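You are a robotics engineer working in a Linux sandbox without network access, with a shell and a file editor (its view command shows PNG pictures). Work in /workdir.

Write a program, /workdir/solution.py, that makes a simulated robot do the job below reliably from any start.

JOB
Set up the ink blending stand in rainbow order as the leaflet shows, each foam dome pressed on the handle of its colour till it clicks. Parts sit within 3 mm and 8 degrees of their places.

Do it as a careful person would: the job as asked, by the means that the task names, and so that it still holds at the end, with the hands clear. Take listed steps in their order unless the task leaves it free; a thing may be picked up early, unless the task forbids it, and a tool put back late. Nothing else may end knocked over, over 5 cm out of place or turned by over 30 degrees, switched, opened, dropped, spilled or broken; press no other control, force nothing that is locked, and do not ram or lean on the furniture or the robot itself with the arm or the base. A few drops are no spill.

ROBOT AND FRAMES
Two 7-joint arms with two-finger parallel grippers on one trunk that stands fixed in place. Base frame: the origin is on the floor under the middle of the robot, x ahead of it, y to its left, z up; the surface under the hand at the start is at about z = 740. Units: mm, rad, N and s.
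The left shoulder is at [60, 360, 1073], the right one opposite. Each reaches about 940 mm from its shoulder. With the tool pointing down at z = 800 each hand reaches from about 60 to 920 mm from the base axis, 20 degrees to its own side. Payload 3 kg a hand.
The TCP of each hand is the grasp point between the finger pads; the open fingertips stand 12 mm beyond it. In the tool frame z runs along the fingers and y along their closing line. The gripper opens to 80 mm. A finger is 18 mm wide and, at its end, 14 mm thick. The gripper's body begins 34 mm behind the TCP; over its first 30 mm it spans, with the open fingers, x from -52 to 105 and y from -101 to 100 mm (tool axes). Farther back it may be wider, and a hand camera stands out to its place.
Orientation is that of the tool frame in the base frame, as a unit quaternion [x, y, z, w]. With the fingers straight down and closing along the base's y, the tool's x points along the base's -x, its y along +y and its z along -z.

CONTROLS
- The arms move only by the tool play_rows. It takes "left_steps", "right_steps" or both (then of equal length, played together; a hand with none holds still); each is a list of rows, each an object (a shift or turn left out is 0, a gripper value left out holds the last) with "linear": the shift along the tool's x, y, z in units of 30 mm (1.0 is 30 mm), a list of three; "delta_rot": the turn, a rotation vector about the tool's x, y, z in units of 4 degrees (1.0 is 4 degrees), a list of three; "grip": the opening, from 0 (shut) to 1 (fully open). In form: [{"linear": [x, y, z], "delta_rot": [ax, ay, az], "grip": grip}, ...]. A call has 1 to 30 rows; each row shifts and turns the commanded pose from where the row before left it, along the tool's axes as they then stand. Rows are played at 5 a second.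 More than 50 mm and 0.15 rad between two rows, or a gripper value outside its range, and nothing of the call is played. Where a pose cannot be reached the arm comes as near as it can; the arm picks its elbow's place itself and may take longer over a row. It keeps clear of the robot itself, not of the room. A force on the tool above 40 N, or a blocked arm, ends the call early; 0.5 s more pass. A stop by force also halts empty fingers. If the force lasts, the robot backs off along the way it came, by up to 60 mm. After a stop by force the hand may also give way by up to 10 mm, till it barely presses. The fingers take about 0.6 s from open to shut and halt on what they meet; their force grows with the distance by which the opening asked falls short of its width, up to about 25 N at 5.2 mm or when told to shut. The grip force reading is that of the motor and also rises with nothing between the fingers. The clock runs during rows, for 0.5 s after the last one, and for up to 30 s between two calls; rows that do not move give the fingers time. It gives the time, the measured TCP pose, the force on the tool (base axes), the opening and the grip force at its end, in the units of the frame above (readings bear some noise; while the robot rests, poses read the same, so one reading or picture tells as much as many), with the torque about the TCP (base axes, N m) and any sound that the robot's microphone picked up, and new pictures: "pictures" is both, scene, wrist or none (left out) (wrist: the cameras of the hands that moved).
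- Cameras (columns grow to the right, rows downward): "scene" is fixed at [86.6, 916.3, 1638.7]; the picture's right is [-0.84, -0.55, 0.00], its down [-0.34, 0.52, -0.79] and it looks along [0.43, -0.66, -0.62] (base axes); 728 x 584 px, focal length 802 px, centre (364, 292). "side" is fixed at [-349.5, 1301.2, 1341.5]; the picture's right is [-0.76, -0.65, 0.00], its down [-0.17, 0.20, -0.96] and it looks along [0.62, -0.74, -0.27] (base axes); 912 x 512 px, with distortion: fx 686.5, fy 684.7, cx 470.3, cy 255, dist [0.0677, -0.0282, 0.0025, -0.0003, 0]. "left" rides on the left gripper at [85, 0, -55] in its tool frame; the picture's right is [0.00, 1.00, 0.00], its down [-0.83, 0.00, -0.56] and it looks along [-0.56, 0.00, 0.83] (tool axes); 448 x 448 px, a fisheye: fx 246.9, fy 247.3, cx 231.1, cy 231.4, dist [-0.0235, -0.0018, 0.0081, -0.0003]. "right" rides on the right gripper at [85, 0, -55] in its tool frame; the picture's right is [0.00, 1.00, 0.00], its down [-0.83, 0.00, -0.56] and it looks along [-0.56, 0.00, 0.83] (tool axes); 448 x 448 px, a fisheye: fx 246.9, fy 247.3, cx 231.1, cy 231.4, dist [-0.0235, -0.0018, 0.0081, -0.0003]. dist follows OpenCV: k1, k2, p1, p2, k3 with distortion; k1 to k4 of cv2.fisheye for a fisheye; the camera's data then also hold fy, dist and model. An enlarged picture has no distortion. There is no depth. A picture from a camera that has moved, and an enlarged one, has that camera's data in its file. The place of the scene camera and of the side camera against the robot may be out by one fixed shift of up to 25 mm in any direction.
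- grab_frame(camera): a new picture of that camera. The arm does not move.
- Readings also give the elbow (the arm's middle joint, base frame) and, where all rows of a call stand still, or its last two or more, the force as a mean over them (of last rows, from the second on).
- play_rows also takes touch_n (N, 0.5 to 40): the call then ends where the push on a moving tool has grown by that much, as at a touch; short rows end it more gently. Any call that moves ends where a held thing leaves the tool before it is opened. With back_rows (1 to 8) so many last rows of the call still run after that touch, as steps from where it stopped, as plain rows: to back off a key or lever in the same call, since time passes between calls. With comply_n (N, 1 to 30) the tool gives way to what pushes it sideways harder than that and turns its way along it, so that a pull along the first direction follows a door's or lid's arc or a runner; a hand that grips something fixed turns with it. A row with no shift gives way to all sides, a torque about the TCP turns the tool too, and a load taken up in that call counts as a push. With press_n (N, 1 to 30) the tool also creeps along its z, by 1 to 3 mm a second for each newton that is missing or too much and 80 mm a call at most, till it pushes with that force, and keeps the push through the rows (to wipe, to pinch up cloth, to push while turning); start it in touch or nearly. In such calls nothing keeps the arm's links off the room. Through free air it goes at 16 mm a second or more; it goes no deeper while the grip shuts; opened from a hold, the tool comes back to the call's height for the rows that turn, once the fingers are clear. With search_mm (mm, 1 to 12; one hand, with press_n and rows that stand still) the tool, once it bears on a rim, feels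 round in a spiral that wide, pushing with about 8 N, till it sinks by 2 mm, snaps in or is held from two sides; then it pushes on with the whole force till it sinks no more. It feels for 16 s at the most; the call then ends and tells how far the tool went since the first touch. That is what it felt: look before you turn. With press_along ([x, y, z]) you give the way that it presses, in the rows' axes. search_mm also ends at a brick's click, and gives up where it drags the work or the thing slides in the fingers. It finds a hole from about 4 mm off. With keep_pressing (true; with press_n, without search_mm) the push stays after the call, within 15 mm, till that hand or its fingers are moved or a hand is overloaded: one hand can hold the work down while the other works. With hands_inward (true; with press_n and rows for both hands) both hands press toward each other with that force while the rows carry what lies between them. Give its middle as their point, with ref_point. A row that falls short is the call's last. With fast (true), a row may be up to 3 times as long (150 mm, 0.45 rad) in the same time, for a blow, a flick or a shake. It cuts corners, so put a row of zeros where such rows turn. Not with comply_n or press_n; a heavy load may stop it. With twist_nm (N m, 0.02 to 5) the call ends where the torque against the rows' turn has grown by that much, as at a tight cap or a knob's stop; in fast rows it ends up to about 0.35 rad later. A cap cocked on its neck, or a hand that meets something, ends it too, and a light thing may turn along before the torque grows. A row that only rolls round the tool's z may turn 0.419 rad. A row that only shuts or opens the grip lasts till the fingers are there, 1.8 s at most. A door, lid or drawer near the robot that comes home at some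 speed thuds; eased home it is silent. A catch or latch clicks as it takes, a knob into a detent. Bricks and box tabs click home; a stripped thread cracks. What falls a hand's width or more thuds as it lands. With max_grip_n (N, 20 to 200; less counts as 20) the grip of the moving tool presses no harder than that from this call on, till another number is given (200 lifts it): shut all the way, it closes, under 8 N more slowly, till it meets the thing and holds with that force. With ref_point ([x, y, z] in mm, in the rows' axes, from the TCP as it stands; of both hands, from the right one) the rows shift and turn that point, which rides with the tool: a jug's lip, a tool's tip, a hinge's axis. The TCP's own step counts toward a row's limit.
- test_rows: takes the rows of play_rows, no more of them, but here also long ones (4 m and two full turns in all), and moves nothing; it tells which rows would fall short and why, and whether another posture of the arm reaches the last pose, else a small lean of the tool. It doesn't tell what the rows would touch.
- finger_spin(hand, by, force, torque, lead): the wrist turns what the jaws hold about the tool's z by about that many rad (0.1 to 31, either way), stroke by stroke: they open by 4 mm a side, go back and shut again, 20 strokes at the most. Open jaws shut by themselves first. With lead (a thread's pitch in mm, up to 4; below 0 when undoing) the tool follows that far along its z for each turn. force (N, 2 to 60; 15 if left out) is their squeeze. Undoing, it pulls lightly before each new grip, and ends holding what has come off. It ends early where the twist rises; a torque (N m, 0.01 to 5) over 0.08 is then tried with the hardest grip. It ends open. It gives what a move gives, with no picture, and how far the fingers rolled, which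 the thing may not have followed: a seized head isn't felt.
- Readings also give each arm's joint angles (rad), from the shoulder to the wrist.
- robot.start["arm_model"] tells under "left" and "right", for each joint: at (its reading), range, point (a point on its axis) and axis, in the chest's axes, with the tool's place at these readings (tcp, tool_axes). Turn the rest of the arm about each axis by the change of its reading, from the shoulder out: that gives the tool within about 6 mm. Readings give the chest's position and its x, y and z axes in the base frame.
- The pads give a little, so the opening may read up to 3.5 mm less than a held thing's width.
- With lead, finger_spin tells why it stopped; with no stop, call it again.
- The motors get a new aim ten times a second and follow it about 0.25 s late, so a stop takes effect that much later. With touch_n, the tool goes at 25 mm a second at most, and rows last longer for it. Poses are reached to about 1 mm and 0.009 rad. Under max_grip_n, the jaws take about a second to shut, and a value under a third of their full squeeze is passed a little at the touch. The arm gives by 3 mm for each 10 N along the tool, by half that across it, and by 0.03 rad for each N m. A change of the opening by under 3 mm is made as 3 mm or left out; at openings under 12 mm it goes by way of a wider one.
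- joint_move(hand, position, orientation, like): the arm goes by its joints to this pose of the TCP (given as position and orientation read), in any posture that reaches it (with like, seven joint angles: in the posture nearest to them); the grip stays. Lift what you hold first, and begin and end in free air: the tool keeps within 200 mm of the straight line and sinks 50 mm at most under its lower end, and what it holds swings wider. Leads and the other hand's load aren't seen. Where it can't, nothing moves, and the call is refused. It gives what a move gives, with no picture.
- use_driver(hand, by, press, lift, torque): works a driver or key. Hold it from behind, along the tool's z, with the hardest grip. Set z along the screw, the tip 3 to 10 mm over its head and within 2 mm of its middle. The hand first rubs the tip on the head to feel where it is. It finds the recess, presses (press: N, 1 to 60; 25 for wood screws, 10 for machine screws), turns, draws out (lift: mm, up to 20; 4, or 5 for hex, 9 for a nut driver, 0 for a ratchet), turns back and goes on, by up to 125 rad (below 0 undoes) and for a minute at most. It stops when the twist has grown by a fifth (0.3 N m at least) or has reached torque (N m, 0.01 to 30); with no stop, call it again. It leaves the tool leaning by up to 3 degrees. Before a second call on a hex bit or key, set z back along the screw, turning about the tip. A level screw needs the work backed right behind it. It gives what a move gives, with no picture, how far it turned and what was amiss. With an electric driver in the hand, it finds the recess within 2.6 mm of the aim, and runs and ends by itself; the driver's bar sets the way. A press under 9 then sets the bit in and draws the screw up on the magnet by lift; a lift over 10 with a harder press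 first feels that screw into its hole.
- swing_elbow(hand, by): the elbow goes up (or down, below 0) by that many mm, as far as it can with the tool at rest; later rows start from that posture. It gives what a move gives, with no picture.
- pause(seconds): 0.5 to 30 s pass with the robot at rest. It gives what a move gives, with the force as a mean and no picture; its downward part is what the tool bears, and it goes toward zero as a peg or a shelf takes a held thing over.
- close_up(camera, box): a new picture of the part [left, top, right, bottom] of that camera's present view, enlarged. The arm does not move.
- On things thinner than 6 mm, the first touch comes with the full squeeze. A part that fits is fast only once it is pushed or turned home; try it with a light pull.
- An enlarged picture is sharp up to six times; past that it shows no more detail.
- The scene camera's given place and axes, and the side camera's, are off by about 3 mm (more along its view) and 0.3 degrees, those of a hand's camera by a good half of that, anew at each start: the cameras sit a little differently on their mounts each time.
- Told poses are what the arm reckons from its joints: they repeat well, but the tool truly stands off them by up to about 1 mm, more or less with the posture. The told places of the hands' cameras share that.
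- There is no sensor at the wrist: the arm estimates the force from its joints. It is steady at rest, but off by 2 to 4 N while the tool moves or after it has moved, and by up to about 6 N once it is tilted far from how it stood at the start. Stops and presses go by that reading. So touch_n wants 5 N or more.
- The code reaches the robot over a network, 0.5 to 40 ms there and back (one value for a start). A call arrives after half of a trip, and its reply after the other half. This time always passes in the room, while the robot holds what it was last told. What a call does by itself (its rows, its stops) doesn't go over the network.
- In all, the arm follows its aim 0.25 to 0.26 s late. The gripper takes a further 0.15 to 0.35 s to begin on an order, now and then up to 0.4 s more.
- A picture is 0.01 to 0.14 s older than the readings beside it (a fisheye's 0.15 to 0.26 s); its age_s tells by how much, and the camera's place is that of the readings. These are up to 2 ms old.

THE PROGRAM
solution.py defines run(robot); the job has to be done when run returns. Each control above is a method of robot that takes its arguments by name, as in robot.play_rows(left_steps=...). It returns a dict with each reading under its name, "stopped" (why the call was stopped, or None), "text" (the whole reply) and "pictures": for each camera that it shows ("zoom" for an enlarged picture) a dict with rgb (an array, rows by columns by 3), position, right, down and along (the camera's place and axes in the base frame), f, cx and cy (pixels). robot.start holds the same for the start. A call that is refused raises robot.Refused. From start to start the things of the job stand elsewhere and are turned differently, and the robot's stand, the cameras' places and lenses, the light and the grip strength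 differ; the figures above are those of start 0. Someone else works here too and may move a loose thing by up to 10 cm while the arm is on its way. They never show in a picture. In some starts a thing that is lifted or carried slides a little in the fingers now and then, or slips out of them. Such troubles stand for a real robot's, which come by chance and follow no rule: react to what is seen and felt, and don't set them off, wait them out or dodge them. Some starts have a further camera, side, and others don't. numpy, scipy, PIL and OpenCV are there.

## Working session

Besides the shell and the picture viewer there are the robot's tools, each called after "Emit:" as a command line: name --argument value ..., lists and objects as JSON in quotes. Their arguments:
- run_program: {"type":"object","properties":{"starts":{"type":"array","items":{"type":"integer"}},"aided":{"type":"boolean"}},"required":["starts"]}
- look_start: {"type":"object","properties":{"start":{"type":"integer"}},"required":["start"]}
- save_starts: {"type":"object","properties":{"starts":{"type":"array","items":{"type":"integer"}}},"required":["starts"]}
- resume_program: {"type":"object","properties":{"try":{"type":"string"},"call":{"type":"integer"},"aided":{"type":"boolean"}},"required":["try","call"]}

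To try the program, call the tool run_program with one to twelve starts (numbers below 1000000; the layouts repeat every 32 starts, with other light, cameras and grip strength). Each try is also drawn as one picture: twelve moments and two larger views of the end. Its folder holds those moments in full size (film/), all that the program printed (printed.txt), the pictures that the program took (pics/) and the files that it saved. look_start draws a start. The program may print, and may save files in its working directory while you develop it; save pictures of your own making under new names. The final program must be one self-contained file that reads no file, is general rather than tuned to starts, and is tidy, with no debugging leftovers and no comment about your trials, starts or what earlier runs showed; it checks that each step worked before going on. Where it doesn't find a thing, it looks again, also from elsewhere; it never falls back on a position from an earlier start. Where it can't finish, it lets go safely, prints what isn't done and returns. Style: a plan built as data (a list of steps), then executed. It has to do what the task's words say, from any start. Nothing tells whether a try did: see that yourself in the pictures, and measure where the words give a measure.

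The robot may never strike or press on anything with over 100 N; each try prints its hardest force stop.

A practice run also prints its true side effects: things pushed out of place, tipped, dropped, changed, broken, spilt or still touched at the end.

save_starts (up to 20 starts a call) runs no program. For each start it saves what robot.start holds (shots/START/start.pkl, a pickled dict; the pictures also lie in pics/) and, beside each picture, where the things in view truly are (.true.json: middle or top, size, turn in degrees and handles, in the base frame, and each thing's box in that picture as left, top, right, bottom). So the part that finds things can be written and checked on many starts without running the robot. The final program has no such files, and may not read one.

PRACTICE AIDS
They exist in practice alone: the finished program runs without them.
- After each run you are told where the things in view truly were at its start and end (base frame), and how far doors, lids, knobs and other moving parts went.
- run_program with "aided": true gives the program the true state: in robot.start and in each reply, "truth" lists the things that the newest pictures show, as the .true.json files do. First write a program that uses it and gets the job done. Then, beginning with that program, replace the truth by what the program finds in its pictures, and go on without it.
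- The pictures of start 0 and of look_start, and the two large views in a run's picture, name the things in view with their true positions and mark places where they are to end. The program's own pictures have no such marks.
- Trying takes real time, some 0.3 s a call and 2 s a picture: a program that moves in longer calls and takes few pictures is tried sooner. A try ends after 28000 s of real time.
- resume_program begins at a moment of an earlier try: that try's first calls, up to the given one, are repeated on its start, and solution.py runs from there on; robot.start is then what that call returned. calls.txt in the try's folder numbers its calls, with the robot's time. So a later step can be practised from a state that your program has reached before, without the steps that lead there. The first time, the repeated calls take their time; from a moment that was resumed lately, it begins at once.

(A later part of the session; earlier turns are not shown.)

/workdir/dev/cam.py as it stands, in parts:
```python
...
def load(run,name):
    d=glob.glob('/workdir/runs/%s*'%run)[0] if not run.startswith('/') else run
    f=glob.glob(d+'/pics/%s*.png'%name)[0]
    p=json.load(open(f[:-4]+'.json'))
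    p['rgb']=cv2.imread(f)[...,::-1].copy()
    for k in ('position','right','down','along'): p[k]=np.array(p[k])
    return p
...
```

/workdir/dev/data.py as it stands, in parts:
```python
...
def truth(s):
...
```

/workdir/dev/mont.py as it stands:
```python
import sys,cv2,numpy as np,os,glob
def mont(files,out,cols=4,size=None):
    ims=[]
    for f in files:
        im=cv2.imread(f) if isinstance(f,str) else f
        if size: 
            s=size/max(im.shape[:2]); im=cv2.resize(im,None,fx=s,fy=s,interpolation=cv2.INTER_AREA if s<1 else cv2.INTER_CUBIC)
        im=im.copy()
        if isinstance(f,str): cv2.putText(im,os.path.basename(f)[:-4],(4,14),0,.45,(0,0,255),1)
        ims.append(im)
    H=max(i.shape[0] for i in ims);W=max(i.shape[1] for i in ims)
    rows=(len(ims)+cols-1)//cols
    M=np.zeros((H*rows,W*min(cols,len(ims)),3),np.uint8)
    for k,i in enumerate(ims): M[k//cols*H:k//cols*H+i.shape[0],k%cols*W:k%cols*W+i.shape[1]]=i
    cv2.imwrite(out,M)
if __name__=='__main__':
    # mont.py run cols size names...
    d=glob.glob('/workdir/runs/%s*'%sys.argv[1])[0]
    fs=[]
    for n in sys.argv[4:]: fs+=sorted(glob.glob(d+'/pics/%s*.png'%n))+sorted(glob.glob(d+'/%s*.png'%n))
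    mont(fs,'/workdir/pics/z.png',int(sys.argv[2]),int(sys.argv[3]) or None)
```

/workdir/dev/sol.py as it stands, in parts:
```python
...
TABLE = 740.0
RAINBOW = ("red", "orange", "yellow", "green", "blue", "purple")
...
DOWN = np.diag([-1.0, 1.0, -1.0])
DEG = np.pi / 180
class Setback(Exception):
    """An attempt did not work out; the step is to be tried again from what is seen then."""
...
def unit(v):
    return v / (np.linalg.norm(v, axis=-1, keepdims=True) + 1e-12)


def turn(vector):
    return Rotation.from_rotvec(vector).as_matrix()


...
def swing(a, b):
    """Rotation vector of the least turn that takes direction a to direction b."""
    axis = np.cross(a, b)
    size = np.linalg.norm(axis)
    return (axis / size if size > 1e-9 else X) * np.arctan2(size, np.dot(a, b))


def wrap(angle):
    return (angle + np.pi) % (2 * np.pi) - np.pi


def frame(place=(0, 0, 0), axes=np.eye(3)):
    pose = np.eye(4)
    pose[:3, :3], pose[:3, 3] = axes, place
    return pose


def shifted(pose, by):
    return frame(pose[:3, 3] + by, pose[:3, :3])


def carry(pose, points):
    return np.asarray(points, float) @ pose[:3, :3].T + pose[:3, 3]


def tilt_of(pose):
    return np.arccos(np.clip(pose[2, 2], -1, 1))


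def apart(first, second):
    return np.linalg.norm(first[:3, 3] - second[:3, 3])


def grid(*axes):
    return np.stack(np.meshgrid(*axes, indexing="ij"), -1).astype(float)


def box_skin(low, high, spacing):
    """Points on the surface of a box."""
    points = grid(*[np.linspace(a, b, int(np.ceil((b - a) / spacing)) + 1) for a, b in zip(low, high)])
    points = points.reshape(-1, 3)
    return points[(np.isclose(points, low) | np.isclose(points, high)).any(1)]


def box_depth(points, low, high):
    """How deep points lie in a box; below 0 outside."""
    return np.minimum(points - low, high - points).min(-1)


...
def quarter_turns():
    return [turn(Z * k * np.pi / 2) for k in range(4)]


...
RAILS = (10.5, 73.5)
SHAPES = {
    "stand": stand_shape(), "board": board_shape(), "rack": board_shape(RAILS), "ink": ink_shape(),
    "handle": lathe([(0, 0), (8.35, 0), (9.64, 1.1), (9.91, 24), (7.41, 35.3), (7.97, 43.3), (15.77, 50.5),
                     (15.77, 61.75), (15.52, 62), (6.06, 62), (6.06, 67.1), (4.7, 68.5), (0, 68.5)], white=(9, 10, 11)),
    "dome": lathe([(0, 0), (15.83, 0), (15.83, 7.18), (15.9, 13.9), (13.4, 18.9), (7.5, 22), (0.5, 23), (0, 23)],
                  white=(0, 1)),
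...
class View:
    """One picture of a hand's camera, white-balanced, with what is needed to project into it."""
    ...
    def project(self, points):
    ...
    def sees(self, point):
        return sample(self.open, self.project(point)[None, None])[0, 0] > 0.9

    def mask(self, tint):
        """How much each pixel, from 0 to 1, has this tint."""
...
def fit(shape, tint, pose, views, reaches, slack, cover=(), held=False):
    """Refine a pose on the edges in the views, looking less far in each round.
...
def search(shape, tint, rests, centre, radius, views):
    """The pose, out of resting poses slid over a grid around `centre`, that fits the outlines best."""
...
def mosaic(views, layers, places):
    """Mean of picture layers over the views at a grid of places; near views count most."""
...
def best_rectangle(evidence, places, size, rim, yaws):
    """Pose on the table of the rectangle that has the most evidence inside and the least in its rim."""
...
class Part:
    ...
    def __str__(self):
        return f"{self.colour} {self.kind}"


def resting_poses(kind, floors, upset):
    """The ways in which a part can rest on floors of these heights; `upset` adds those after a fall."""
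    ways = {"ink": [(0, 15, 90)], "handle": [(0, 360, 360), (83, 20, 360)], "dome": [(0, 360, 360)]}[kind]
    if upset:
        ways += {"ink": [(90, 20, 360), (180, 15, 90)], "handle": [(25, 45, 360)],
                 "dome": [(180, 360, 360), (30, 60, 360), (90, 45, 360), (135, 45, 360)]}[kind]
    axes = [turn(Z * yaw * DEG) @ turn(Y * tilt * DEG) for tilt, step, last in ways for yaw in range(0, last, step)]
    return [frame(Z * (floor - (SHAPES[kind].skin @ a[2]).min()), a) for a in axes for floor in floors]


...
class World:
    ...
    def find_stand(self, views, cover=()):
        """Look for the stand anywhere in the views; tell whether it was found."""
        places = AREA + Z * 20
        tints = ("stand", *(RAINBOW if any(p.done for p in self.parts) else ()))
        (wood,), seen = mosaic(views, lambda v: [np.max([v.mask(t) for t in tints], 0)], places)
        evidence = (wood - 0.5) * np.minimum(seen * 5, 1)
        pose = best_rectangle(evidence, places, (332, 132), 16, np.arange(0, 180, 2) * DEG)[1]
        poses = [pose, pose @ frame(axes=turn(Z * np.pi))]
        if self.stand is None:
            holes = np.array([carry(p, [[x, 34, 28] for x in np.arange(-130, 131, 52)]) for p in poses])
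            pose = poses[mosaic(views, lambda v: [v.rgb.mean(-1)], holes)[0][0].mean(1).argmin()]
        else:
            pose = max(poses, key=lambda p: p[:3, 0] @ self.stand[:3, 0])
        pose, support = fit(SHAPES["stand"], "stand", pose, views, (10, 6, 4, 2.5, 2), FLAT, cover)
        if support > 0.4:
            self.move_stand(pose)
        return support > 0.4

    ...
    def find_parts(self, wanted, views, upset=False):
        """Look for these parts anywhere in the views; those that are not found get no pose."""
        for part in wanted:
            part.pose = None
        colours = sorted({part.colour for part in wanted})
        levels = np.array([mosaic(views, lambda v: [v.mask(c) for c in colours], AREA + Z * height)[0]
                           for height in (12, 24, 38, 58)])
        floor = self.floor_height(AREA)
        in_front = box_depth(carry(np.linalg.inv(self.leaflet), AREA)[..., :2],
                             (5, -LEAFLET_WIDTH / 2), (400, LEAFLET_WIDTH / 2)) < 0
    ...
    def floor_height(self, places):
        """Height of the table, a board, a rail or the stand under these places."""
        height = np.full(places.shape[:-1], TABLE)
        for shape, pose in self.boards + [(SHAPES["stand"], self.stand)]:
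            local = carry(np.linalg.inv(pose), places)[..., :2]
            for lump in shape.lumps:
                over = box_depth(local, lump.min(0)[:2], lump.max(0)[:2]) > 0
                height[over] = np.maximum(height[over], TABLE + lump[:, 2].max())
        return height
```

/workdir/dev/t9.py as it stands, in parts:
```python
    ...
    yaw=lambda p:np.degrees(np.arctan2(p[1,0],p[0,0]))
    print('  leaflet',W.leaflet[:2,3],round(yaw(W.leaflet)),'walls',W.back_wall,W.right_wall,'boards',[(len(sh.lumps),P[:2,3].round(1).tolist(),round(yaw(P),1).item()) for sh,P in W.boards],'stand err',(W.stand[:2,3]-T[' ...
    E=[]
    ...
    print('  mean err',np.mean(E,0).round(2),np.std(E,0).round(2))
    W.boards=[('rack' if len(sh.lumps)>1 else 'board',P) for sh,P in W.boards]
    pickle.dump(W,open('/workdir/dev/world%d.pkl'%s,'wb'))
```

```bash
cd /workdir; cat > src/30_world.py <<'E'

# ---------------------------------------------------------------- what is known of the table

BOARD_TOP = TABLE + 9
LEAFLET_WIDTH, LEAFLET_DEPTH, LEAFLET_SLOPE = 420, 150, 1.73
AREA = grid(np.arange(280, 1140, 4), np.arange(-1020, 640, 4), [TABLE])[:, :, 0]
SEATS = {"ink": (-34, 10), "handle": (34, 8), "dome": (34, 70)}   # y and z of a part's base on the stand
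SURE = {"ink": 0.38, "handle": 0.52, "dome": 0.68}                # support that tells a part from others of its colour
LOOSE = np.array([8, 8, 8, 0.3, 0.3, 0.3])
FLAT = np.array([8, 8, 2, 0.004, 0.004, 0.2])
ON_TABLE = np.array([8, 8, 0.01, 1e-4, 1e-4, 0.2])


@dataclass(eq=False)
class Part:
    kind: str
    colour: str
    pose: np.ndarray = None
    done: bool = False
    misses: list = field(default_factory=list)

    @property
    def shape(self):
        return SHAPES[self.kind]

    @property
    def middle(self):
        return carry(self.pose, self.shape.middle)

    def lumps(self, grown=1.0):
        middle = self.shape.middle
        return [carry(self.pose, middle + (lump - middle) * grown) for lump in self.shape.lumps]

    def __str__(self):
        return f"{self.colour} {self.kind}"


def resting_poses(kind, floors, upset):
    """The ways in which a part can rest on floors of these heights; `upset` adds those after a fall."""
    ways = {"ink": [(0, 15, 90)], "handle": [(0, 360, 360), (83, 20, 360)], "dome": [(0, 360, 360)]}[kind]
    if upset:
        ways += {"ink": [(90, 20, 360), (180, 15, 90)], "handle": [(25, 45, 360)],
                 "dome": [(180, 360, 360), (30, 60, 360), (90, 45, 360), (135, 45, 360)]}[kind]
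    axes = [turn(Z * yaw * DEG) @ turn(Y * tilt * DEG) for tilt, step, last in ways for yaw in range(0, last, step)]
    return [frame(Z * (floor - (SHAPES[kind].skin @ a[2]).min()), a) for a in axes for floor in floors]


def nearest_views(views, point, count):
    seeing = [view for view in views if view.sees(point)]
    return sorted(seeing, key=lambda view: np.linalg.norm(view.eye - point) / view.focal[0])[:count]


class World:
    def __init__(self):
        self.parts = [Part(kind, colour) for kind in SEATS for colour in RAINBOW]
        self.stand = None
        self.boards = []
        self.leaflet = None
        self.back_wall = self.right_wall = None
        self.bare = None

    def part(self, kind, colour):
        return next(p for p in self.parts if (p.kind, p.colour) == (kind, colour))

    def others(self, part=None):
        return [p for p in self.parts if p is not part and p.pose is not None]

    def seat(self, part):
        """Where a part belongs."""
        return self.stand @ frame(((RAINBOW.index(part.colour) - 2.5) * 52, *SEATS[part.kind]))

    def cover(self, view, point, but=None):
        """The lumps of the parts that are nearer to the camera than a point is."""
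        distance = np.linalg.norm(point - view.eye)
        return [lump for other in self.others(but) for lump in other.lumps(1.06)
                if np.linalg.norm(lump.mean(0) - view.eye) < distance and np.linalg.norm(other.middle - point) < 170]

    def find_room(self, views):
        """Walls, leaflet, boards and the bare stretches of the table."""
        (light, colourful, wood), seen = mosaic(
            views, lambda v: (np.log(v.rgb.mean(-1) + 0.02), v.hsv[..., 1], v.mask("board")), AREA)
        self.bare = (colourful < 0.18) & (light > -0.9) & (seen > 0.3)
        xs, ys = AREA[:, 0, 0], AREA[0, :, 1]
        rise = np.zeros_like(light)
        rise[1:-1] = np.clip(light[2:] - light[:-2], -0.15, 0.15) * (xs[1:-1, None] > 740) * self.bare[2:]
        self.leaflet = best_rectangle(rise, AREA, (8, LEAFLET_WIDTH), 20, np.arange(-12, 13) * DEG)[1]

        def groove(profile, places, first, last):
            depth = np.minimum(np.roll(profile, 5), np.roll(profile, -5)) - profile
            return places[np.argmax(np.where((places > first) & (places < last), depth, -9))]

        beside = (np.abs(ys - self.leaflet[1, 3]) > 300) & (ys > -700) & (ys < 450)
        self.back_wall = groove(np.median(light[:, beside], 1), xs, self.leaflet[0, 3] + LEAFLET_DEPTH, 1115)
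        self.right_wall = groove(np.median(light[(xs > 400) & (xs < 950)], 0), ys, -995, -620)
        self.boards = []
        for _ in range(2):
            score, pose = best_rectangle(wood, AREA, (222, 228), 14, np.arange(-45, 45, 1.5) * DEG)
            if score > 0.25:
                self.boards.append(self.fit_board(pose, nearest_views(views, pose[:3, 3], 4)))
                wood = wood * (np.linalg.norm(AREA - pose[:3, 3], axis=-1) > 160)

    @staticmethod
    def fit_board(pose, views):
        """Kind and pose of a board; one that shows dark holes is a rack with rails."""
        holes = np.array([[x, y, 24] for x, y in product(RAILS, (-68, 0, 68))])
        poses = [pose @ frame(axes=quarter) for quarter in quarter_turns()]
        places = np.array([carry(p, np.vstack([holes, holes + Y * 24])) for p in poses])
        value = mosaic(views, lambda v: [v.hsv[..., 2]], places)[0][0]
        shade = value[:, :6].mean(1) / np.median(value[:, 6:])
        kind = "rack" if shade.min() < 0.74 else "board"
        return kind, fit(SHAPES[kind], "board", poses[shade.argmin()], views, (8, 5, 3, 2.5), ON_TABLE)[0]

    def find_stand(self, views, cover=()):
        """Look for the stand anywhere in the views; tell whether it was found."""
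        places = AREA + Z * 20
        (wood,), seen = mosaic(views, lambda v: [v.mask("stand")], places)
        evidence = (wood - 0.3) * np.minimum(seen * 5, 1)
        pose = best_rectangle(evidence, places, (332, 132), 16, np.arange(0, 180, 2) * DEG)[1]
        poses = [pose, pose @ frame(axes=turn(Z * np.pi))]
        if self.stand is None:
            rows = np.array([carry(p, [[x, 34, 28] for x in np.arange(-130, 131, 52)]) for p in poses])
            pose = poses[mosaic(views, lambda v: [v.rgb.mean(-1)], rows)[0][0].mean(1).argmin()]
        else:
            pose = max(poses, key=lambda p: p[:3, 0] @ self.stand[:3, 0])
        pose, support = fit(SHAPES["stand"], "stand", pose, views, (10, 6, 4, 2.5, 2), FLAT, cover)
        if support > 0.4:
            self.move_stand(pose)
        return support > 0.4

    def move_stand(self, pose):
        pose = frame(pose[:3, 3], turn(Z * np.arctan2(pose[1, 0], pose[0, 0])))
        for part in self.parts:
            if part.done:
                part.pose = pose @ np.linalg.inv(self.stand) @ part.pose
        self.stand = pose

    def find_parts(self, wanted, views, upset=False):
        """Look for these parts anywhere in the views; those that are not found get no pose."""
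        for part in wanted:
            part.pose = None
        colours = sorted({part.colour for part in wanted})
        levels = np.array([mosaic(views, lambda v: [v.mask(c) for c in colours], AREA + Z * height)[0]
                           for height in (12, 24, 38, 58)])
        floor = self.floor_height(AREA)
        in_front = box_depth(carry(np.linalg.inv(self.leaflet), AREA)[..., :2],
                             (5, -LEAFLET_WIDTH / 2), (400, LEAFLET_WIDTH / 2)) < 0
        for colour, votes in zip(colours, levels.swapaxes(0, 1)):
            votes = np.max([cv2.GaussianBlur(v, (0, 0), 1.8) for v in votes], 0) * in_front
            peaks = np.argwhere((votes == cv2.dilate(votes, np.ones((9, 9)))) & (votes > 0.2))
            finds = []
            for i, j in sorted(peaks, key=lambda peak: -votes[tuple(peak)])[:8]:
                near = floor[max(i - 5, 0):i + 6, max(j - 5, 0):j + 6]
                floors = {near.min(), min(near.max(), BOARD_TOP), *([floor[i, j]] if upset else [])}
                chosen = nearest_views(views, AREA[i, j] + Z * 25, 4)
                for part in wanted:
                    if part.colour == colour and chosen:
                        start = search(part.shape, colour, resting_poses(part.kind, floors, upset),
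                                       AREA[i, j], 28 if part.kind == "handle" else 17.5, chosen)
                        finds.append((*fit(part.shape, colour, start, chosen, (5, 4, 3, 2), LOOSE), part))
            for pose, support, part in sorted(finds, key=lambda find: -find[1]):
                middle = carry(pose, part.shape.middle)
                taken = any(other.colour == colour and other.shape.depth(carry(np.linalg.inv(other.pose), middle)) > -7
                            for other in self.others())
                if part.pose is None and support > SURE[part.kind] and not taken:
                    part.pose = pose
                    part.dbg = (support, sorted([round(f[1], 2) for f in finds if f[2] is part])[::-1])  # dev

    def floor_height(self, places):
        """Height of the table, a board, a rail or the stand under these places."""
        height = np.full(places.shape[:-1], TABLE)
        for kind, pose in self.boards + [("stand", self.stand)]:
            local = carry(np.linalg.inv(pose), places)[..., :2]
            for lump in SHAPES[kind].lumps:
                over = box_depth(local, lump.min(0)[:2], lump.max(0)[:2]) > 0
                height[over] = np.maximum(height[over], TABLE + lump[:, 2].max())
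        return height

    def solids(self, but):
        """Convex lumps of everything on and around the table, save one part."""
        lumps = [carry(pose, lump) for kind, pose in self.boards + [("stand", self.stand)] for lump in SHAPES[kind].lumps]
        lumps += [lump for other in self.others(but) for lump in other.lumps()]
        half = LEAFLET_WIDTH / 2 + 5
        lumps += [carry(self.leaflet, box_skin((x - 5, -half, 0), (240, half, (x + 6) * LEAFLET_SLOPE), 999))
                  for x in range(0, LEAFLET_DEPTH, 6)]
        return lumps + [box_skin((self.back_wall - 8, -1100, 0), (1300, 800, 2000), 9999),
                        box_skin((200, -1100, 0), (1300, self.right_wall + 8, 2000), 9999)]


class Relief:
    """The height of the highest thing over each place of the table."""
    CORNER, CELL, SIZE = np.array([200, -1050]), 1.5, (700, 1200)

    def __init__(self, lumps):
        self.heights = np.full(self.SIZE, TABLE, np.float32)
        self.widened = {}
        for lump in sorted(lumps, key=lambda lump: lump[:, 2].max()):
            outline = cv2.convexHull(self.cells(lump)[:, ::-1].astype(np.int32))
            cv2.fillConvexPoly(self.heights, outline, max(lump[:, 2].max(), TABLE))

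    def cells(self, points):
        return np.rint((points[..., :2] - self.CORNER) / self.CELL).astype(int)

    def overlap(self, points, margin):
        """How far each set of points has to rise to clear everything within `margin` to its sides."""
        if margin not in self.widened:
            disc = cv2.getStructuringElement(cv2.MORPH_ELLIPSE, (2 * round(margin / self.CELL) + 1,) * 2)
            self.widened[margin] = cv2.dilate(self.heights, disc)
        i, j = np.moveaxis(np.clip(self.cells(points), 0, np.subtract(self.SIZE, 1)), -1, 0)
        return (self.widened[margin][i, j] - points[..., 2]).max(-1)

E
cat > src/40_arm.py <<'E'

# ---------------------------------------------------------------- the arms

CRUISE = 915.0
CAMERA = np.array([85.0, 0, -55])
STILL = [{"linear": [0, 0, 0]}] * 2


def attitude(lean, yaw):
    """Axes of a tool that hangs down, is turned by `yaw` and then leant by a rotation vector."""
    return turn(lean) @ turn(Z * yaw) @ DOWN


def rows_between(poses):
    steps = [np.linalg.inv(first) @ second for first, second in zip(poses, poses[1:])]
    return [{"linear": (step[:3, 3] / 30).tolist(),
             "delta_rot": (Rotation.from_matrix(step[:3, :3]).as_rotvec() / (4 * DEG)).tolist()} for step in steps]


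class Arm:
    """One arm with its gripper and camera; `readings` is shared by both arms."""

    def __init__(self, robot, side, readings):
        self.robot, self.side, self.readings = robot, side, readings
        self.sign = 1 if side == "left" else -1
        self.shoulder = np.array([60, self.sign * 360, 1073])
        self.rest = frame((400, self.sign * 480, 1030), DOWN)
        self.offset, self.white = np.zeros(3), np.ones(3)
        self.last_view = None

    @property
    def pose(self):
        return frame(self.readings[self.side + "_position"],
                     Rotation.from_quat(self.readings[self.side + "_orientation"]).as_matrix())

    @property
    def width(self):
        return self.readings[self.side + "_width"]

    def wrist(self, poses):
        """Where the forearm ends for these tool poses."""
        along = poses[..., :3, 2]
        flange = poses[..., :3, 3] - 207 * along
        outward = unit((flange - self.shoulder) * [1, 1, 0])
        return flange + 88 * unit(np.cross(np.cross(outward, Z), along))

    def bearing(self, place):
        return np.arctan2(place[..., 1] - self.shoulder[1], place[..., 0] - self.shoulder[0])

    def roll(self, poses):
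        """The turn of the last joint from the middle of its range."""
        x, z = poses[..., :3, 0], poses[..., :3, 2]
        level = x + (z - Z) * (x[..., 2] / (1 - z[..., 2]))[..., None]
        return wrap(np.arctan2(-level[..., 1], -level[..., 0]) - self.bearing(poses[..., :3, 3]) + self.sign * 45 * DEG)

    def line(self, start, end, stride=45.0, angle=0.13, count=1):
        """Poses from one pose to another, turning the way that the last joint can go."""
        leans = [swing(-Z, pose[:3, 2]) for pose in (start, end)]
        yaws = [self.roll(pose) + self.bearing(pose[:3, 3]) - self.sign * 45 * DEG for pose in (start, end)]
        turning = np.linalg.norm(leans[1] - leans[0]) + abs(yaws[1] - yaws[0])
        count = max(count, int(np.ceil(max(apart(start, end) / stride, turning / angle))))
        return [frame(start[:3, 3] + t * (end[:3, 3] - start[:3, 3]),
                      attitude(leans[0] + t * (leans[1] - leans[0]), yaws[0] + t * (yaws[1] - yaws[0])))
                for t in np.arange(1, count + 1) / count]

    def path(self, waypoints, **pace):
        poses = [self.pose]
        for waypoint in waypoints:
            poses += self.line(poses[-1], waypoint, **pace)
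        return poses

    def can_follow(self, waypoints):
        rows = rows_between(self.path(waypoints, stride=400, angle=0.6))
        return "every row is in reach" in self.robot.test_rows(**{self.side + "_steps": rows})

    def play(self, rows, **options):
        """Play any number of rows; returns why they were stopped, if they were."""
        for first in range(0, len(rows), 30):
            reply = self.robot.play_rows(**{self.side + "_steps": rows[first:first + 30]}, **options)
            self.readings.update(reply)
            note_reply(self, reply)  # dev
            if reply["stopped"]:
                return reply["stopped"]
        return None

    def go(self, *waypoints, opening=None, stride=45.0):
        rows = rows_between(self.path(waypoints, stride=stride)) + STILL
        if opening is not None:
            rows[0]["grip"] = opening / 80
        stopped = self.play(rows)
        if stopped or apart(self.pose, waypoints[-1]) > 8:
            raise Setback(f"the {self.side} arm did not get there: {stopped or 'out of reach'}")

    def feel(self, target, force=6, stride=3.0):
        """Go slowly till the target or a touch; returns how far above the target the hand ended."""
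        self.play(rows_between(self.path([target], stride=stride)), touch_n=force)
        return self.pose[2, 3] - target[2, 3]

    def grip(self, opening):
        self.play([{"grip": opening / 80}])

    def view(self, picture):
        return View(picture, self.pose, self.width, self.offset, self.white)

    def look(self):
        self.last_view = self.view(self.robot.grab_frame(camera=self.side)["pictures"][self.side])
        return self.last_view

    def look_closely(self, point, radius):
        """An enlarged picture of a ball around a point."""
        lens = self.last_view
        point = carry(lens.tool @ np.linalg.inv(self.pose), point)
        half = min(lens.focal[0] * np.arctan2(radius, np.linalg.norm(point - lens.eye)), 150)
        middle = np.clip(lens.project(point), half, len(lens.rgb) - half)
        box = [round(float(edge)) for edge in (*(middle - half), *(middle + half))]
        return self.view(self.robot.close_up(camera=self.side, box=box)["pictures"]["zoom"])

E
cat > src/50_grasps.py <<'E'

# ---------------------------------------------------------------- choosing grasps and places

@dataclass(frozen=True)
class Grip:
    """How one kind of part is taken; heights are those of the fingertips over the part's base."""
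    width: float
    squeeze: float      # the opening asked for while the part is held
    turns: int          # the number of ways round in which it may be held
    seat_tips: float    # for putting it in its seat
    seat_pitch: int     # how far the tool may then be pitched against the part, in degrees
    seat_drop: float    # how far above its seat it may be let go
    low_tips: float     # for moving it to a better place
    high_tips: float
    backs: tuple        # how far the grasp may keep back from the part's axis to gain reach


GRIPS = {
    "ink": Grip(36.0, 0, 4, 14.5, 20, 6.0, 5.0, 16.0, (0, 8, 15)),
    "handle": Grip(31.6, 0, 24, 48.0, 20, 4.0, 48.0, 53.5, (0, 5)),
    "dome": Grip(31.8, 27, 24, 2.5, 0, 0.0, 2.5, 4.0, (0, 5)),
}
GAP = 6.0
HAND = np.concatenate([box_skin(low, high, 12) for low, high in (
    ((-24, -106, -100), (24, 106, -32)), ((-55, -15, -85), (-27, 15, -42)), ((20, -16, -100), (114, 16, -65)),
    ((70, -16, -65), (97, 16, -45)), ((-48, -92, -150), (48, 92, -105)), ((-55, -55, -270), (55, 55, -150)))])
FINGER_SKIN = np.concatenate([box_skin(low, high, 5) for low, high in (
    ((-9, 0, -6), (9, 14, 12)), ((-10, 5, -14), (10, 20, -6)), ((-11, 8, -32), (11, 26, -14)))])
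FOREARM = 65 * unit(box_skin((-1, -1, -1), (1, 1, 0), 0.4))


def spins(kind):
    count = GRIPS[kind].turns
    return np.array([frame(axes=turn(Z * 2 * np.pi * k / count)) for k in range(count)])


def hold(pitch, tips, back=0.0):
    """The tool's pose in the frame of a part that it holds."""
    height = tips + 12 * np.cos(pitch) + 9 * abs(np.sin(pitch))
    return frame((back * np.sign(pitch), 0, height), turn(Y * pitch) @ DOWN)


def carry_all(poses, points):
    return points @ poses[:, :3, :3].swapaxes(1, 2) + poses[:, None, :3, 3]


def rate(arm, poses, relief, opening, most_lift, part=None):
    """Lift tool poses clear of the relief and tell their cost, which is infinite where they will not do.

    `part` is the relief of a part that the fingers have to pass on their way down.
    """
    fingers = FINGER_SKIN + Y * opening / 2
    wrist = arm.wrist(poses)
    tilt = np.arccos(np.clip(-poses[:, 2, 2], -1, 1))
    costs = np.full(len(poses), np.inf)
    likely = (np.linalg.norm(wrist - arm.shoulder, axis=1) < 722) & (tilt < 62 * DEG) & (abs(arm.roll(poses)) < 160 * DEG)
    poses, near, wrist = poses.copy(), poses[likely], wrist[likely]
    forearm = [(wrist + unit(arm.shoulder - wrist) * along)[:, None] + FOREARM for along in (0, 80, 160)]
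    points = np.concatenate([carry_all(near, np.vstack([HAND, fingers, fingers * [1, -1, 1]])), *forearm], 1)
    tight, fair, ample = (np.maximum(relief.overlap(points, margin) + 1, 0) for margin in (1.5, 4.5, 9))
    lift = np.where(fair <= most_lift, fair, tight)
    blocked = lift > most_lift
    if part is not None:
        blocked |= part.overlap(points, 1.5) > lift + 1e-3
    near[:, 2, 3] += lift
    stretch = np.linalg.norm(wrist + np.outer(lift, Z) - arm.shoulder, axis=1)
    sight = carry_all(near, np.linspace(0.25, 0.9, 12)[:, None] * CAMERA) + Z * np.linspace(0, 25, 12)[:, None]
    cost = (1.2 * tilt[likely] + 0.25 * lift + 4.0 * (fair > lift) + 1.0 * (ample > lift + 1)
            + 1.5 * (relief.overlap(sight, 4.5) > 0) + np.maximum(stretch - 695, 0) ** 2 / 120
            + np.maximum(abs(arm.roll(near)) - 130 * DEG, 0) * 4)
    costs[likely], poses[likely] = np.where(blocked | (stretch > 718), np.inf, cost), near
    return costs, poses


def effort(arm, poses):
    """A small cost for turning the hand away from how it stands."""
    turning = np.abs(arm.roll(poses) - arm.roll(arm.pose)) + np.linalg.norm(poses[:, :3, 2] - arm.pose[:3, 2], axis=1)
    return 0.1 * turning + 0.8 * np.minimum(turning / (12 * DEG), 1)


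class Planner:
    """Finds ways to take one part and to put it in its seat or, failing that, on a free spot."""

    def __init__(self, world, arms, part):
        self.world, self.arms, self.part, self.grip = world, arms, part, GRIPS[part.kind]
        self.relief = Relief(world.solids(but=part))
        self.opening = self.grip.width + 2 * GAP

    def places(self, arm, held, targets, drop):
        """Costs and tool poses for putting the part, held this way, on the targets."""
        poses = (np.array(targets)[:, None] @ spins(self.part.kind) @ held).reshape(-1, 4, 4)
        return rate(arm, poses, self.relief, self.grip.width + 8, drop)

    def seatings(self, arm, held):
        return self.places(arm, held, [self.world.seat(self.part)], self.grip.seat_drop)

    def free_spots(self):
        """Upright poses on bare table from which one of the arms can go on to the seat."""
        places = AREA[::6, ::6].reshape(-1, 3)
        bare = cv2.erode(self.world.bare.astype(np.uint8), np.ones((19, 19)))[::6, ::6].ravel() > 0
        places = places[bare & (places[:, 0] > 345) & (places[:, 1] < 430)]
        room = sum(self.relief.overlap(places[:, None], margin) < 1 for margin in (30, 48, 66))
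        seat = self.world.seat(self.part)
        last = min(self.arms, key=lambda arm: self.seatings(arm, hold(0, self.grip.seat_tips))[0].min())
        far = np.linalg.norm((places - last.shoulder)[:, :2], axis=1)
        cost = np.linalg.norm(places - seat[:3, 3], axis=1) / 250 - room + np.where((far > 740) | (room < 1), 99, 0)
        spots = []
        while len(spots) < 5 and cost.min() < 50:
            spots.append(places[cost.argmin()])
            cost = cost + 1.5 * (np.linalg.norm(places - spots[-1], axis=1) < 120) + 99 * (cost == cost.min())
        return [frame(spot, seat[:3, :3]) for spot in spots]

    def grasps(self, aside=False):
        """Ways to take the part, the best first, as (arm, tool pose); `aside` leaves out those for its seat."""
        grip, own = self.grip, Relief(self.part.lumps())
        kinds = [] if aside else [(pitch, grip.seat_tips, 0, True) for pitch in range(-grip.seat_pitch, grip.seat_pitch + 1, 10)]
        kinds += [(pitch, grip.low_tips, back, False) for pitch in range(-60, 61, 6) for back in grip.backs]
        spots, options = self.free_spots(), []
        for arm, (pitch, tips, back, direct) in product(self.arms, kinds):
            held = hold(pitch * DEG, tips, back)
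            costs, poses = rate(arm, self.part.pose @ spins(self.part.kind) @ held, self.relief, self.opening,
                                grip.high_tips - tips, own)
            if np.isfinite(costs).any():
                onward = self.seatings(arm, held) if direct else self.places(arm, held, spots, 2.0)
                costs += onward[0].min(initial=np.inf) + effort(arm, poses)
                costs += 0.08 * abs(pitch) if direct else 7 + 0.2 * back
                for miss in self.part.misses:
                    costs += 3.0 * (np.linalg.norm(poses[:, :3, :3] - miss[:3, :3], axis=(1, 2)) < 0.5)
                options += [(cost, arm, pose) for cost, pose in zip(costs, poses) if np.isfinite(cost)]
        self.costs = sorted(o[0] for o in options)  # dev
        return [option[1:] for option in sorted(options, key=lambda option: option[0])]

E
cat > dev/devnotes.py <<'E'

# dev helpers
import time as _time
def note(*a): print(*a, flush=True)
def note_reply(arm, reply):
    extra = {k: v for k, v in reply.items() if not k.startswith(('left', 'right', 'chest', 'truth', 'pictures', 'text', 'time', 'stopped'))}
    if reply['stopped'] or extra: note('    ! t', reply['time'], reply['stopped'], extra, reply[arm.side + '_wrist_force'])
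def r1(v, n=1): return np.round(v, n).tolist()
E
cat > build.py <<'E'
import glob,sys
src=''.join(open(f).read() for f in sorted(glob.glob('/workdir/src/*.py')))
dev=src+open('/workdir/dev/devnotes.py').read()
open('/workdir/dev/sol.py','w').write(dev)
if 'final' in sys.argv:
    open('/workdir/solution.py','w').write(''.join(l for l in src.splitlines(True) if not l.rstrip().endswith('# dev')).rstrip()+'\n')
elif len(sys.argv)>1: open('/workdir/solution.py','w').write(dev+''.join(open(a).read() for a in sys.argv[1:] if a!='dev'))
E
python3 build.py
python3 - <<'E'
s=open('/workdir/dev/t9.py').read()
s=s.replace("    W.boards=[('rack' if len(sh.lumps)>1 else 'board',P) for sh,P in W.boards]\n","").replace("len(sh.lumps)","sh")
open('/workdir/dev/t9.py','w').write(s)
E
(python3 dev/t9.py 0 1 2 3 4 5 6 7 8 > /tmp/a.txt &  python3 dev/t9.py 9 10 11 12 13 14 15 38 39 > /tmp/b.txt; wait); cat /tmp/a.txt /tmp/b.txt | grep  "boards\|MISS\|Err" | sed 's/.*boards//; s/t \[.*//'
```

```text
 [('rack', [667.1, 219.6], 0.2), ('board', [662.9, -396.6], 0.0)] stand err [-1.4  0.4] 0.3 
 [('rack', [666.4, 119.5], 0.2), ('board', [676.7, -480.6], -179.5)] stand err [-0.8  2.3] 0.2 
 [('rack', [666.5, 169.3], 0.3), ('board', [662.0, -445.4], 90.0)] stand err [-0.6  0.5] 0.1 
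 [('rack', [664.4, 221.5], 0.0), ('board', [661.6, -403.4], -90.0)] stand err [-0.7  1.5] 0.3 
 [('board', [661.5, -551.1], -89.8), ('rack', [655.1, 73.3], -2.7)] stand err [-0.2  3.3] 0.0 
 [('rack', [667.0, 218.3], 0.3), ('board', [663.7, -398.6], -179.7)] stand err [-2.1  1.9] -0.4 
 [('board', [714.4, -398.8], 179.9), ('rack', [726.1, 238.9], 5.3)] stand err [1.  0.6] 0.3 
 [('rack', [666.2, 21.0], -0.4), ('board', [664.8, -600.2], -179.8)] stand err [-0.6  0.8] 0.1 
 [('rack', [688.6, 224.6], 3.8), ('board', [713.9, -396.4], -179.9)] stand err [-1.2  1.5] 0.1 
 [('rack', [665.1, 119.6], -0.3), ('board', [665.2, -499.1], 0.3)] stand err [-0.3  2.2] 0.4 
 [('board', [665.3, -499.3], 179.8), ('rack', [666.1, 118.6], 0.3)] stand err [-0.   2.6] 0.2 
 [('board', [663.8, -498.8], -179.9), ('rack', [665.7, 120.6], 0.0)] stand err [-0.6  2.1] 0.1 
 [('rack', [667.4, 169.0], -0.0), ('board', [663.7, -446.8], -180.0)] stand err [-1.   1.9] -0.1 
 [('rack', [664.8, 119.6], 0.0), ('board', [662.9, -499.2], 0.1)] stand err [-1.4  1.8] -0.5 
 [('rack', [663.9, 210.1], 1.1), ('board', [661.8, -403.7], 89.5)] stand err [-0.1  1.4] -0.5 
 [('board', [657.9, -462.1], 172.2), ('rack', [666.8, 170.2], 0.1)] stand err [0.1 1.7] 0.1 
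  MISSING yellow ink
 [('board', [712.9, -398.8], -179.8), ('rack', [725.1, 239.2], 5.0)] stand err [0.2 0.6] 0.4 
 [('rack', [665.2, 20.3], -0.4), ('board', [663.9, -597.0], 179.8)] stand err [-1.3  0.6] 0.2 
```

```bash
cd /workdir; cat > dev/t14.py <<'E'
import sys; sys.path.insert(0,'/workdir/dev')
from t9 import *
rd={'left_position':[400,480,1030],'right_position':[400,-480,1030],'left_orientation':[0,1,0,0],'right_orientation':[0,1,0,0]}
arms=[S.Arm(None,h,rd) for h in ('left','right')]
for s in map(int,sys.argv[1:]):
    W=pickle.load(open('dev/world%d.pkl'%s,'rb'));T=truth(s)
    for p in W.parts:
        t=T.get((p.kind,p.colour))
        if p.pose is None: continue
        if (t['tilt']<3 if t else S.tilt_of(p.pose)<.25 and p.kind=='dome'):
            m=p.middle if not t else np.array(t['centre'])
            z=t['foot_top_z'][0] if t else W.floor_height(m[None])[0]
            p.pose=S.frame((m[0],m[1],z),S.turn(S.Z*np.arctan2(p.pose[1,0],p.pose[0,0])))
        elif t: p.pose=S.shifted(p.pose,np.array(t['centre'])-p.middle)
    out=[];t0=time.time()
    for p in W.parts:
        if p.pose is not None:
            pl=S.Planner(W,arms,p);g=pl.grasps()
            far=min(np.linalg.norm(p.middle-a.shoulder) for a in arms)
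            if not g: out.append('NONE %s %s far %d tilt %d'%(p,p.middle.round(),far,np.degrees(S.tilt_of(p.pose))))
            elif pl.costs[0]>5:
                a,P=g[0];out.append('%s%s:%s c%.1f t%d far%d'%(p.kind[0],p.colour[0],a.side[0],pl.costs[0],np.degrees(np.arccos(-P[2,2])),far))
        p.pose=W.seat(p);p.done=True
    print(s,round(time.time()-t0),' | '.join(out))
E
(python3 dev/t14.py 0 1 2 3 4 5 6 7 > /tmp/a.txt &  python3 dev/t14.py 8 9 10 11 12 13 14 15 > /tmp/b.txt; wait); cat /tmp/a.txt /tmp/b.txt
```

```text
0 23 NONE red ink [ 870. -477.  752.] far 879 tilt 0 | hr:l c7.4 t0 far649 | ho:l c9.1 t29 far778 | hy:l c7.9 t6 far685 | dr:r c7.1 t0 far565 | NONE orange dome [863. 249. 752.] far 872 tilt 0 | dg:l c13.2 t48 far838 | db:l c7.4 t0 far652
1 22 ir:r c10.7 t36 far797 | NONE yellow ink [ 754. -736.  752.] far 852 tilt 0 | NONE blue ink [ 873. -700.  752.] far 937 tilt 0 | ho:l c8.9 t23 far745 | hy:l c8.4 t12 far703 | hb:l c8.2 t6 far694 | NONE purple handle [935. 139. 774.] far 950 tilt 0 | dr:r c7.1 t0 far570 | dg:l c7.1 t0 far558 | db:r c9.1 t29 far772 | dp:r c11.3 t29 far624
2 21 NONE blue ink [ 726. -582.  757.] far 769 tilt 12 | ho:l c9.4 t36 far793 | NONE green handle [740.  21. 754.] far 824 tilt 81 | hb:l c7.3 t0 far660 | NONE purple handle [907. 166. 774.] far 918 tilt 0 | do:l c8.6 t11 far675 | dg:l c8.5 t9 far600 | db:l c15.0 t48 far862 | dp:r c7.9 t0 far578
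3 23 ir:r c9.9 t23 far758 | NONE yellow ink [ 867. -338.  752.] far 868 tilt 0 | ho:r c5.9 t20 far635 | hy:l c8.0 t6 far685 | NONE green handle [959. 272. 774.] far 951 tilt 0 | hb:l c7.2 t0 far661 | hp:l c7.4 t0 far517 | dr:r c7.8 t0 far566 | NONE orange dome [756.  26. 752.] far 836 tilt 0 | dy:r c7.7 t6 far584 | dg:l c10.2 t42 far817 | db:l c7.2 t0 far628
4 26 ir:r c9.7 t36 far777 | io:r c9.7 t36 far766 | iy:r c10.8 t42 far821 | ib:r c11.4 t36 far794 | hr:l c6.2 t19 far758 | NONE orange handle [855.  14. 774.] far 917 tilt 0 | hy:l c8.3 t12 far711 | hg:l c8.6 t18 far721 | hb:l c7.2 t0 far668 | hp:l c9.4 t36 far784 | do:l c8.1 t11 far603 | NONE blue dome [881. 284. 752.] far 885 tilt 0 | dp:r c7.3 t0 far637
5 26 iy:r c12.8 t36 far780 | hg:l c11.5 t53 far859 | hb:l c8.3 t12 far695 | NONE purple handle [932. 171. 774.] far 940 tilt 0 | do:l c7.2 t0 far698 | dg:l c15.3 t48 far863 | db:l c7.4 t0 far651 | dp:r c7.1 t0 far598
6 23 NONE red ink [ 839. -500.  757.] far 852 tilt 20 | ib:r c5.6 t20 far604 | ip:r c8.9 t23 far732 | hr:l c9.1 t29 far763 | ho:l c11.4 t25 far710 | NONE green handle [858. 346. 754.] far 859 tilt 82 | hb:l c8.9 t23 far744 | hp:l c9.9 t48 far825 | NONE orange dome [798.  44. 752.] far 864 tilt 0 | dg:l c11.5 t36 far781 | db:l c7.6 t0 far683 | dp:r c7.0 t0 far667
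7 28 NONE red ink [ 672. -840.  752.] far 841 tilt 0 | io:r c16.9 t23 far755 | NONE yellow ink [ 843. -780.  752.] far 944 tilt 0 | NONE blue ink [ 786. -540.  758.] far 811 tilt 14 | ip:r c5.5 t20 far737 | hr:r c9.1 t30 far777 | hy:l c9.1 t29 far763 | NONE green handle [810.  69. 754.] far 865 tilt 82 | hb:l c7.7 t0 far678 | hp:l c10.0 t48 far843 | NONE blue dome [895.  79. 752.] far 937 tilt 0 | dp:r c7.4 t0 far621
8 19 ir:r c7.8 t0 far622 | io:r c9.8 t42 far772 | NONE yellow ink [ 883. -590.  752.] far 912 tilt 0 | ib:r c9.1 t29 far768 | hr:l c8.6 t17 far732 | ho:r c9.7 t42 far811 | hy:l c8.3 t12 far699 | hg:l c10.0 t22 far620 | hb:l c8.4 t12 far712 | NONE purple handle [953. 218. 774.] far 952 tilt 0 | dr:r c7.2 t0 far669 | NONE orange dome [801. 333. 757.] far 806 tilt 23 | dg:r c8.6 t10 far707 | NONE blue dome [856. 203. 752.] far 872 tilt 0
9 20 ir:r c10.0 t42 far772 | io:r c5.5 t20 far753 | iy:r c14.5 t48 far774 | ib:r c16.3 t54 far864 | hr:l c7.3 t0 far665 | ho:l c10.7 t59 far862 | hy:l c8.3 t12 far703 | NONE green handle [742. -29. 754.] far 822 tilt 82 | hp:l c8.5 t12 far719 | dr:r c7.2 t0 far624 | do:l c7.4 t0 far582 | NONE green dome [867. 106. 752.] far 904 tilt 0 | NONE blue dome [799. 129. 752.] far 838 tilt 0
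10 21 NONE blue ink [ 923. -479.  752.] far 928 tilt 0 | hr:l c8.0 t0 far677 | NONE orange handle [892. 100. 774.] far 921 tilt 0 | hy:l c7.3 t0 far666 | hg:r c11.3 t48 far832 | hb:l c8.6 t17 far722 | hp:l c9.6 t36 far801 | dr:r c7.3 t0 far561 | do:l c8.4 t12 far712 | dy:r c7.3 t0 far586 | dg:l c8.3 t12 far702 | db:l c14.3 t48 far866
11 19 NONE red ink [ 908. -515.  752.] far 919 tilt 0 | iy:r c10.2 t36 far803 | hr:l c7.9 t6 far683 | ho:l c8.9 t23 far745 | hy:l c8.6 t17 far723 | hg:l c9.9 t48 far828 | hb:l c7.1 t0 far658 | NONE purple handle [915. 132. 774.] far 933 tilt 0 | dr:r c7.1 t0 far657 | NONE orange dome [739. -41. 752.] far 816 tilt 0 | dy:r c7.8 t0 far598 | NONE blue dome [866. 117. 752.] far 901 tilt 0 | dp:r c15.3 t30 far604
12 20 NONE yellow ink [ 824. -405.  752.] far 829 tilt 0 | ib:r c9.8 t42 far752 | ho:l c10.4 t53 far852 | hy:l c8.5 t12 far716 | NONE green handle [771. 319. 754.] far 780 tilt 85 | hb:l c8.1 t6 far692 | hp:r c9.4 t35 far800 | NONE orange dome [781.  54. 757.] far 844 tilt 25 | dg:r c8.6 t17 far732 | db:l c9.1 t29 far783 | dp:r c7.3 t0 far628
13 19 NONE yellow ink [ 890. -540.  752.] far 907 tilt 0 | NONE green ink [ 696. -444.  761.] far 713 tilt 0 | hr:l c8.9 t23 far748 | NONE orange handle [747. -31. 754.] far 825 tilt 82 | hy:l c7.3 t0 far641 | NONE green handle [696. -70. 754.] far 768 tilt 82 | hb:l c8.6 t17 far722 | NONE purple handle [873.  96. 774.] far 905 tilt 0 | dr:r c8.0 t5 far594 | NONE orange dome [837. 201. 752.] far 855 tilt 0 | dg:l c8.0 t6 far691 | db:l c9.5 t29 far791
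14 19 ir:r c5.1 t20 far744 | NONE blue ink [ 882. -410.  752.] far 883 tilt 0 | ho:l c9.7 t22 far591 | hy:l c6.5 t20 far625 | NONE green handle [741.  63. 754.] far 808 tilt 79 | hb:l c8.3 t12 far710 | hp:l c10.2 t53 far852 | dr:r c8.1 t6 far586 | do:l c7.8 t0 far642 | NONE green dome [918. 228. 752.] far 925 tilt 0 | db:l c11.4 t29 far696
15 22 ir:r c11.7 t26 far625 | io:r c9.1 t6 far695 | NONE blue ink [ 770. -568.  757.] far 804 tilt 14 | hr:l c8.6 t17 far728 | ho:l c10.8 t59 far877 | hy:l c7.7 t6 far692 | hg:l c9.9 t42 far823 | dr:r c7.8 t1 far578 | do:l c9.1 t29 far652 | dg:l c7.0 t0 far671 | NONE blue dome [795. 236. 752.] far 811 tilt 0
```

```bash
cd /workdir; python3 - <<'E'
s=open('src/40_arm.py').read()
s=s.replace('''        outward = unit((flange - self.shoulder) * [1, 1, 0])
        return flange + 88 * unit(np.cross(np.cross(outward, Z), along))''','''        return flange + 88 * unit(np.cross(np.cross(along, self.shoulder - flange), along))''')
open('src/40_arm.py','w').write(s)
E
python3 build.py; (python3 dev/t14.py 0 1 2 3 4 5 6 7 > /tmp/a.txt &  python3 dev/t14.py 8 9 10 11 12 13 14 15 > /tmp/b.txt; wait); cat /tmp/a.txt /tmp/b.txt
```

```text
0 50 do:l c8.3 t12 far872
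1 49 ib:r c13.1 t48 far937 | ho:l c7.4 t0 far745 | hp:l c13.8 t54 far950 | dp:r c10.8 t42 far624
2 40 NONE green handle [740.  21. 754.] far 824 tilt 81 | hp:l c9.4 t36 far918 | dg:l c8.5 t9 far600 | db:l c8.3 t6 far862
3 37 hg:l c14.0 t53 far951 | do:l c8.8 t18 far836
4 49 ho:l c9.9 t48 far917 | hp:l c7.4 t0 far784 | db:l c8.6 t17 far885
5 51 hp:l c20.1 t48 far940 | dg:l c8.3 t12 far863
6 34 ir:r c8.7 t9 far852 | ho:l c10.5 t25 far710 | NONE green handle [858. 346. 754.] far 859 tilt 82 | do:l c8.4 t12 far864
7 30 iy:r c14.4 t48 far944 | ib:r c11.3 t8 far811 | NONE green handle [810.  69. 754.] far 865 tilt 82 | hp:l c7.8 t6 far843 | db:l c12.2 t42 far937
8 46 iy:r c10.0 t42 far912 | hg:l c10.0 t22 far620 | hp:l c14.3 t53 far952 | do:l c8.3 t5 far806 | db:l c8.4 t12 far872
9 41 NONE green handle [742. -29. 754.] far 822 tilt 82 | hp:l c7.2 t0 far719 | dg:l c10.2 t30 far904 | db:l c7.9 t0 far838
10 48 NONE blue ink [ 923. -479.  752.] far 928 tilt 0 | ho:l c9.4 t36 far921 | db:l c8.3 t12 far866
11 37 NONE red ink [ 908. -515.  752.] far 919 tilt 0 | hp:l c10.2 t48 far933 | db:l c9.5 t23 far901 | dp:r c14.8 t42 far604
12 39 hg:l c10.1 t31 far780 | do:l c8.6 t5 far844 | db:l c7.1 t0 far783/workdir/dev/t14.py:22: RuntimeWarning: invalid value encountered in arccos
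  a,P=g[0];out.append('%s%s:%s c%.1f t%d far%d'%(p.kind[0],p.colour[0],a.side[0],pl.costs[0],np.degrees(np.arccos(-P[2,2])),far))
Traceback (most recent call last):
  File "/workdir/dev/t14.py", line 22, in <module>
    a,P=g[0];out.append('%s%s:%s c%.1f t%d far%d'%(p.kind[0],p.colour[0],a.side[0],pl.costs[0],np.degrees(np.arccos(-P[2,2])),far))
                        ~~~~~~~~~~~~~~~~~~~~~~~~~^~~~~~~~~~~~~~~~~~~~~~~~~~~~~~~~~~~~~~~~~~~~~~~~~~~~~~~~~~~~~~~~~~~~~~~~~~~~~~~~~
ValueError: cannot convert float NaN to integer
```

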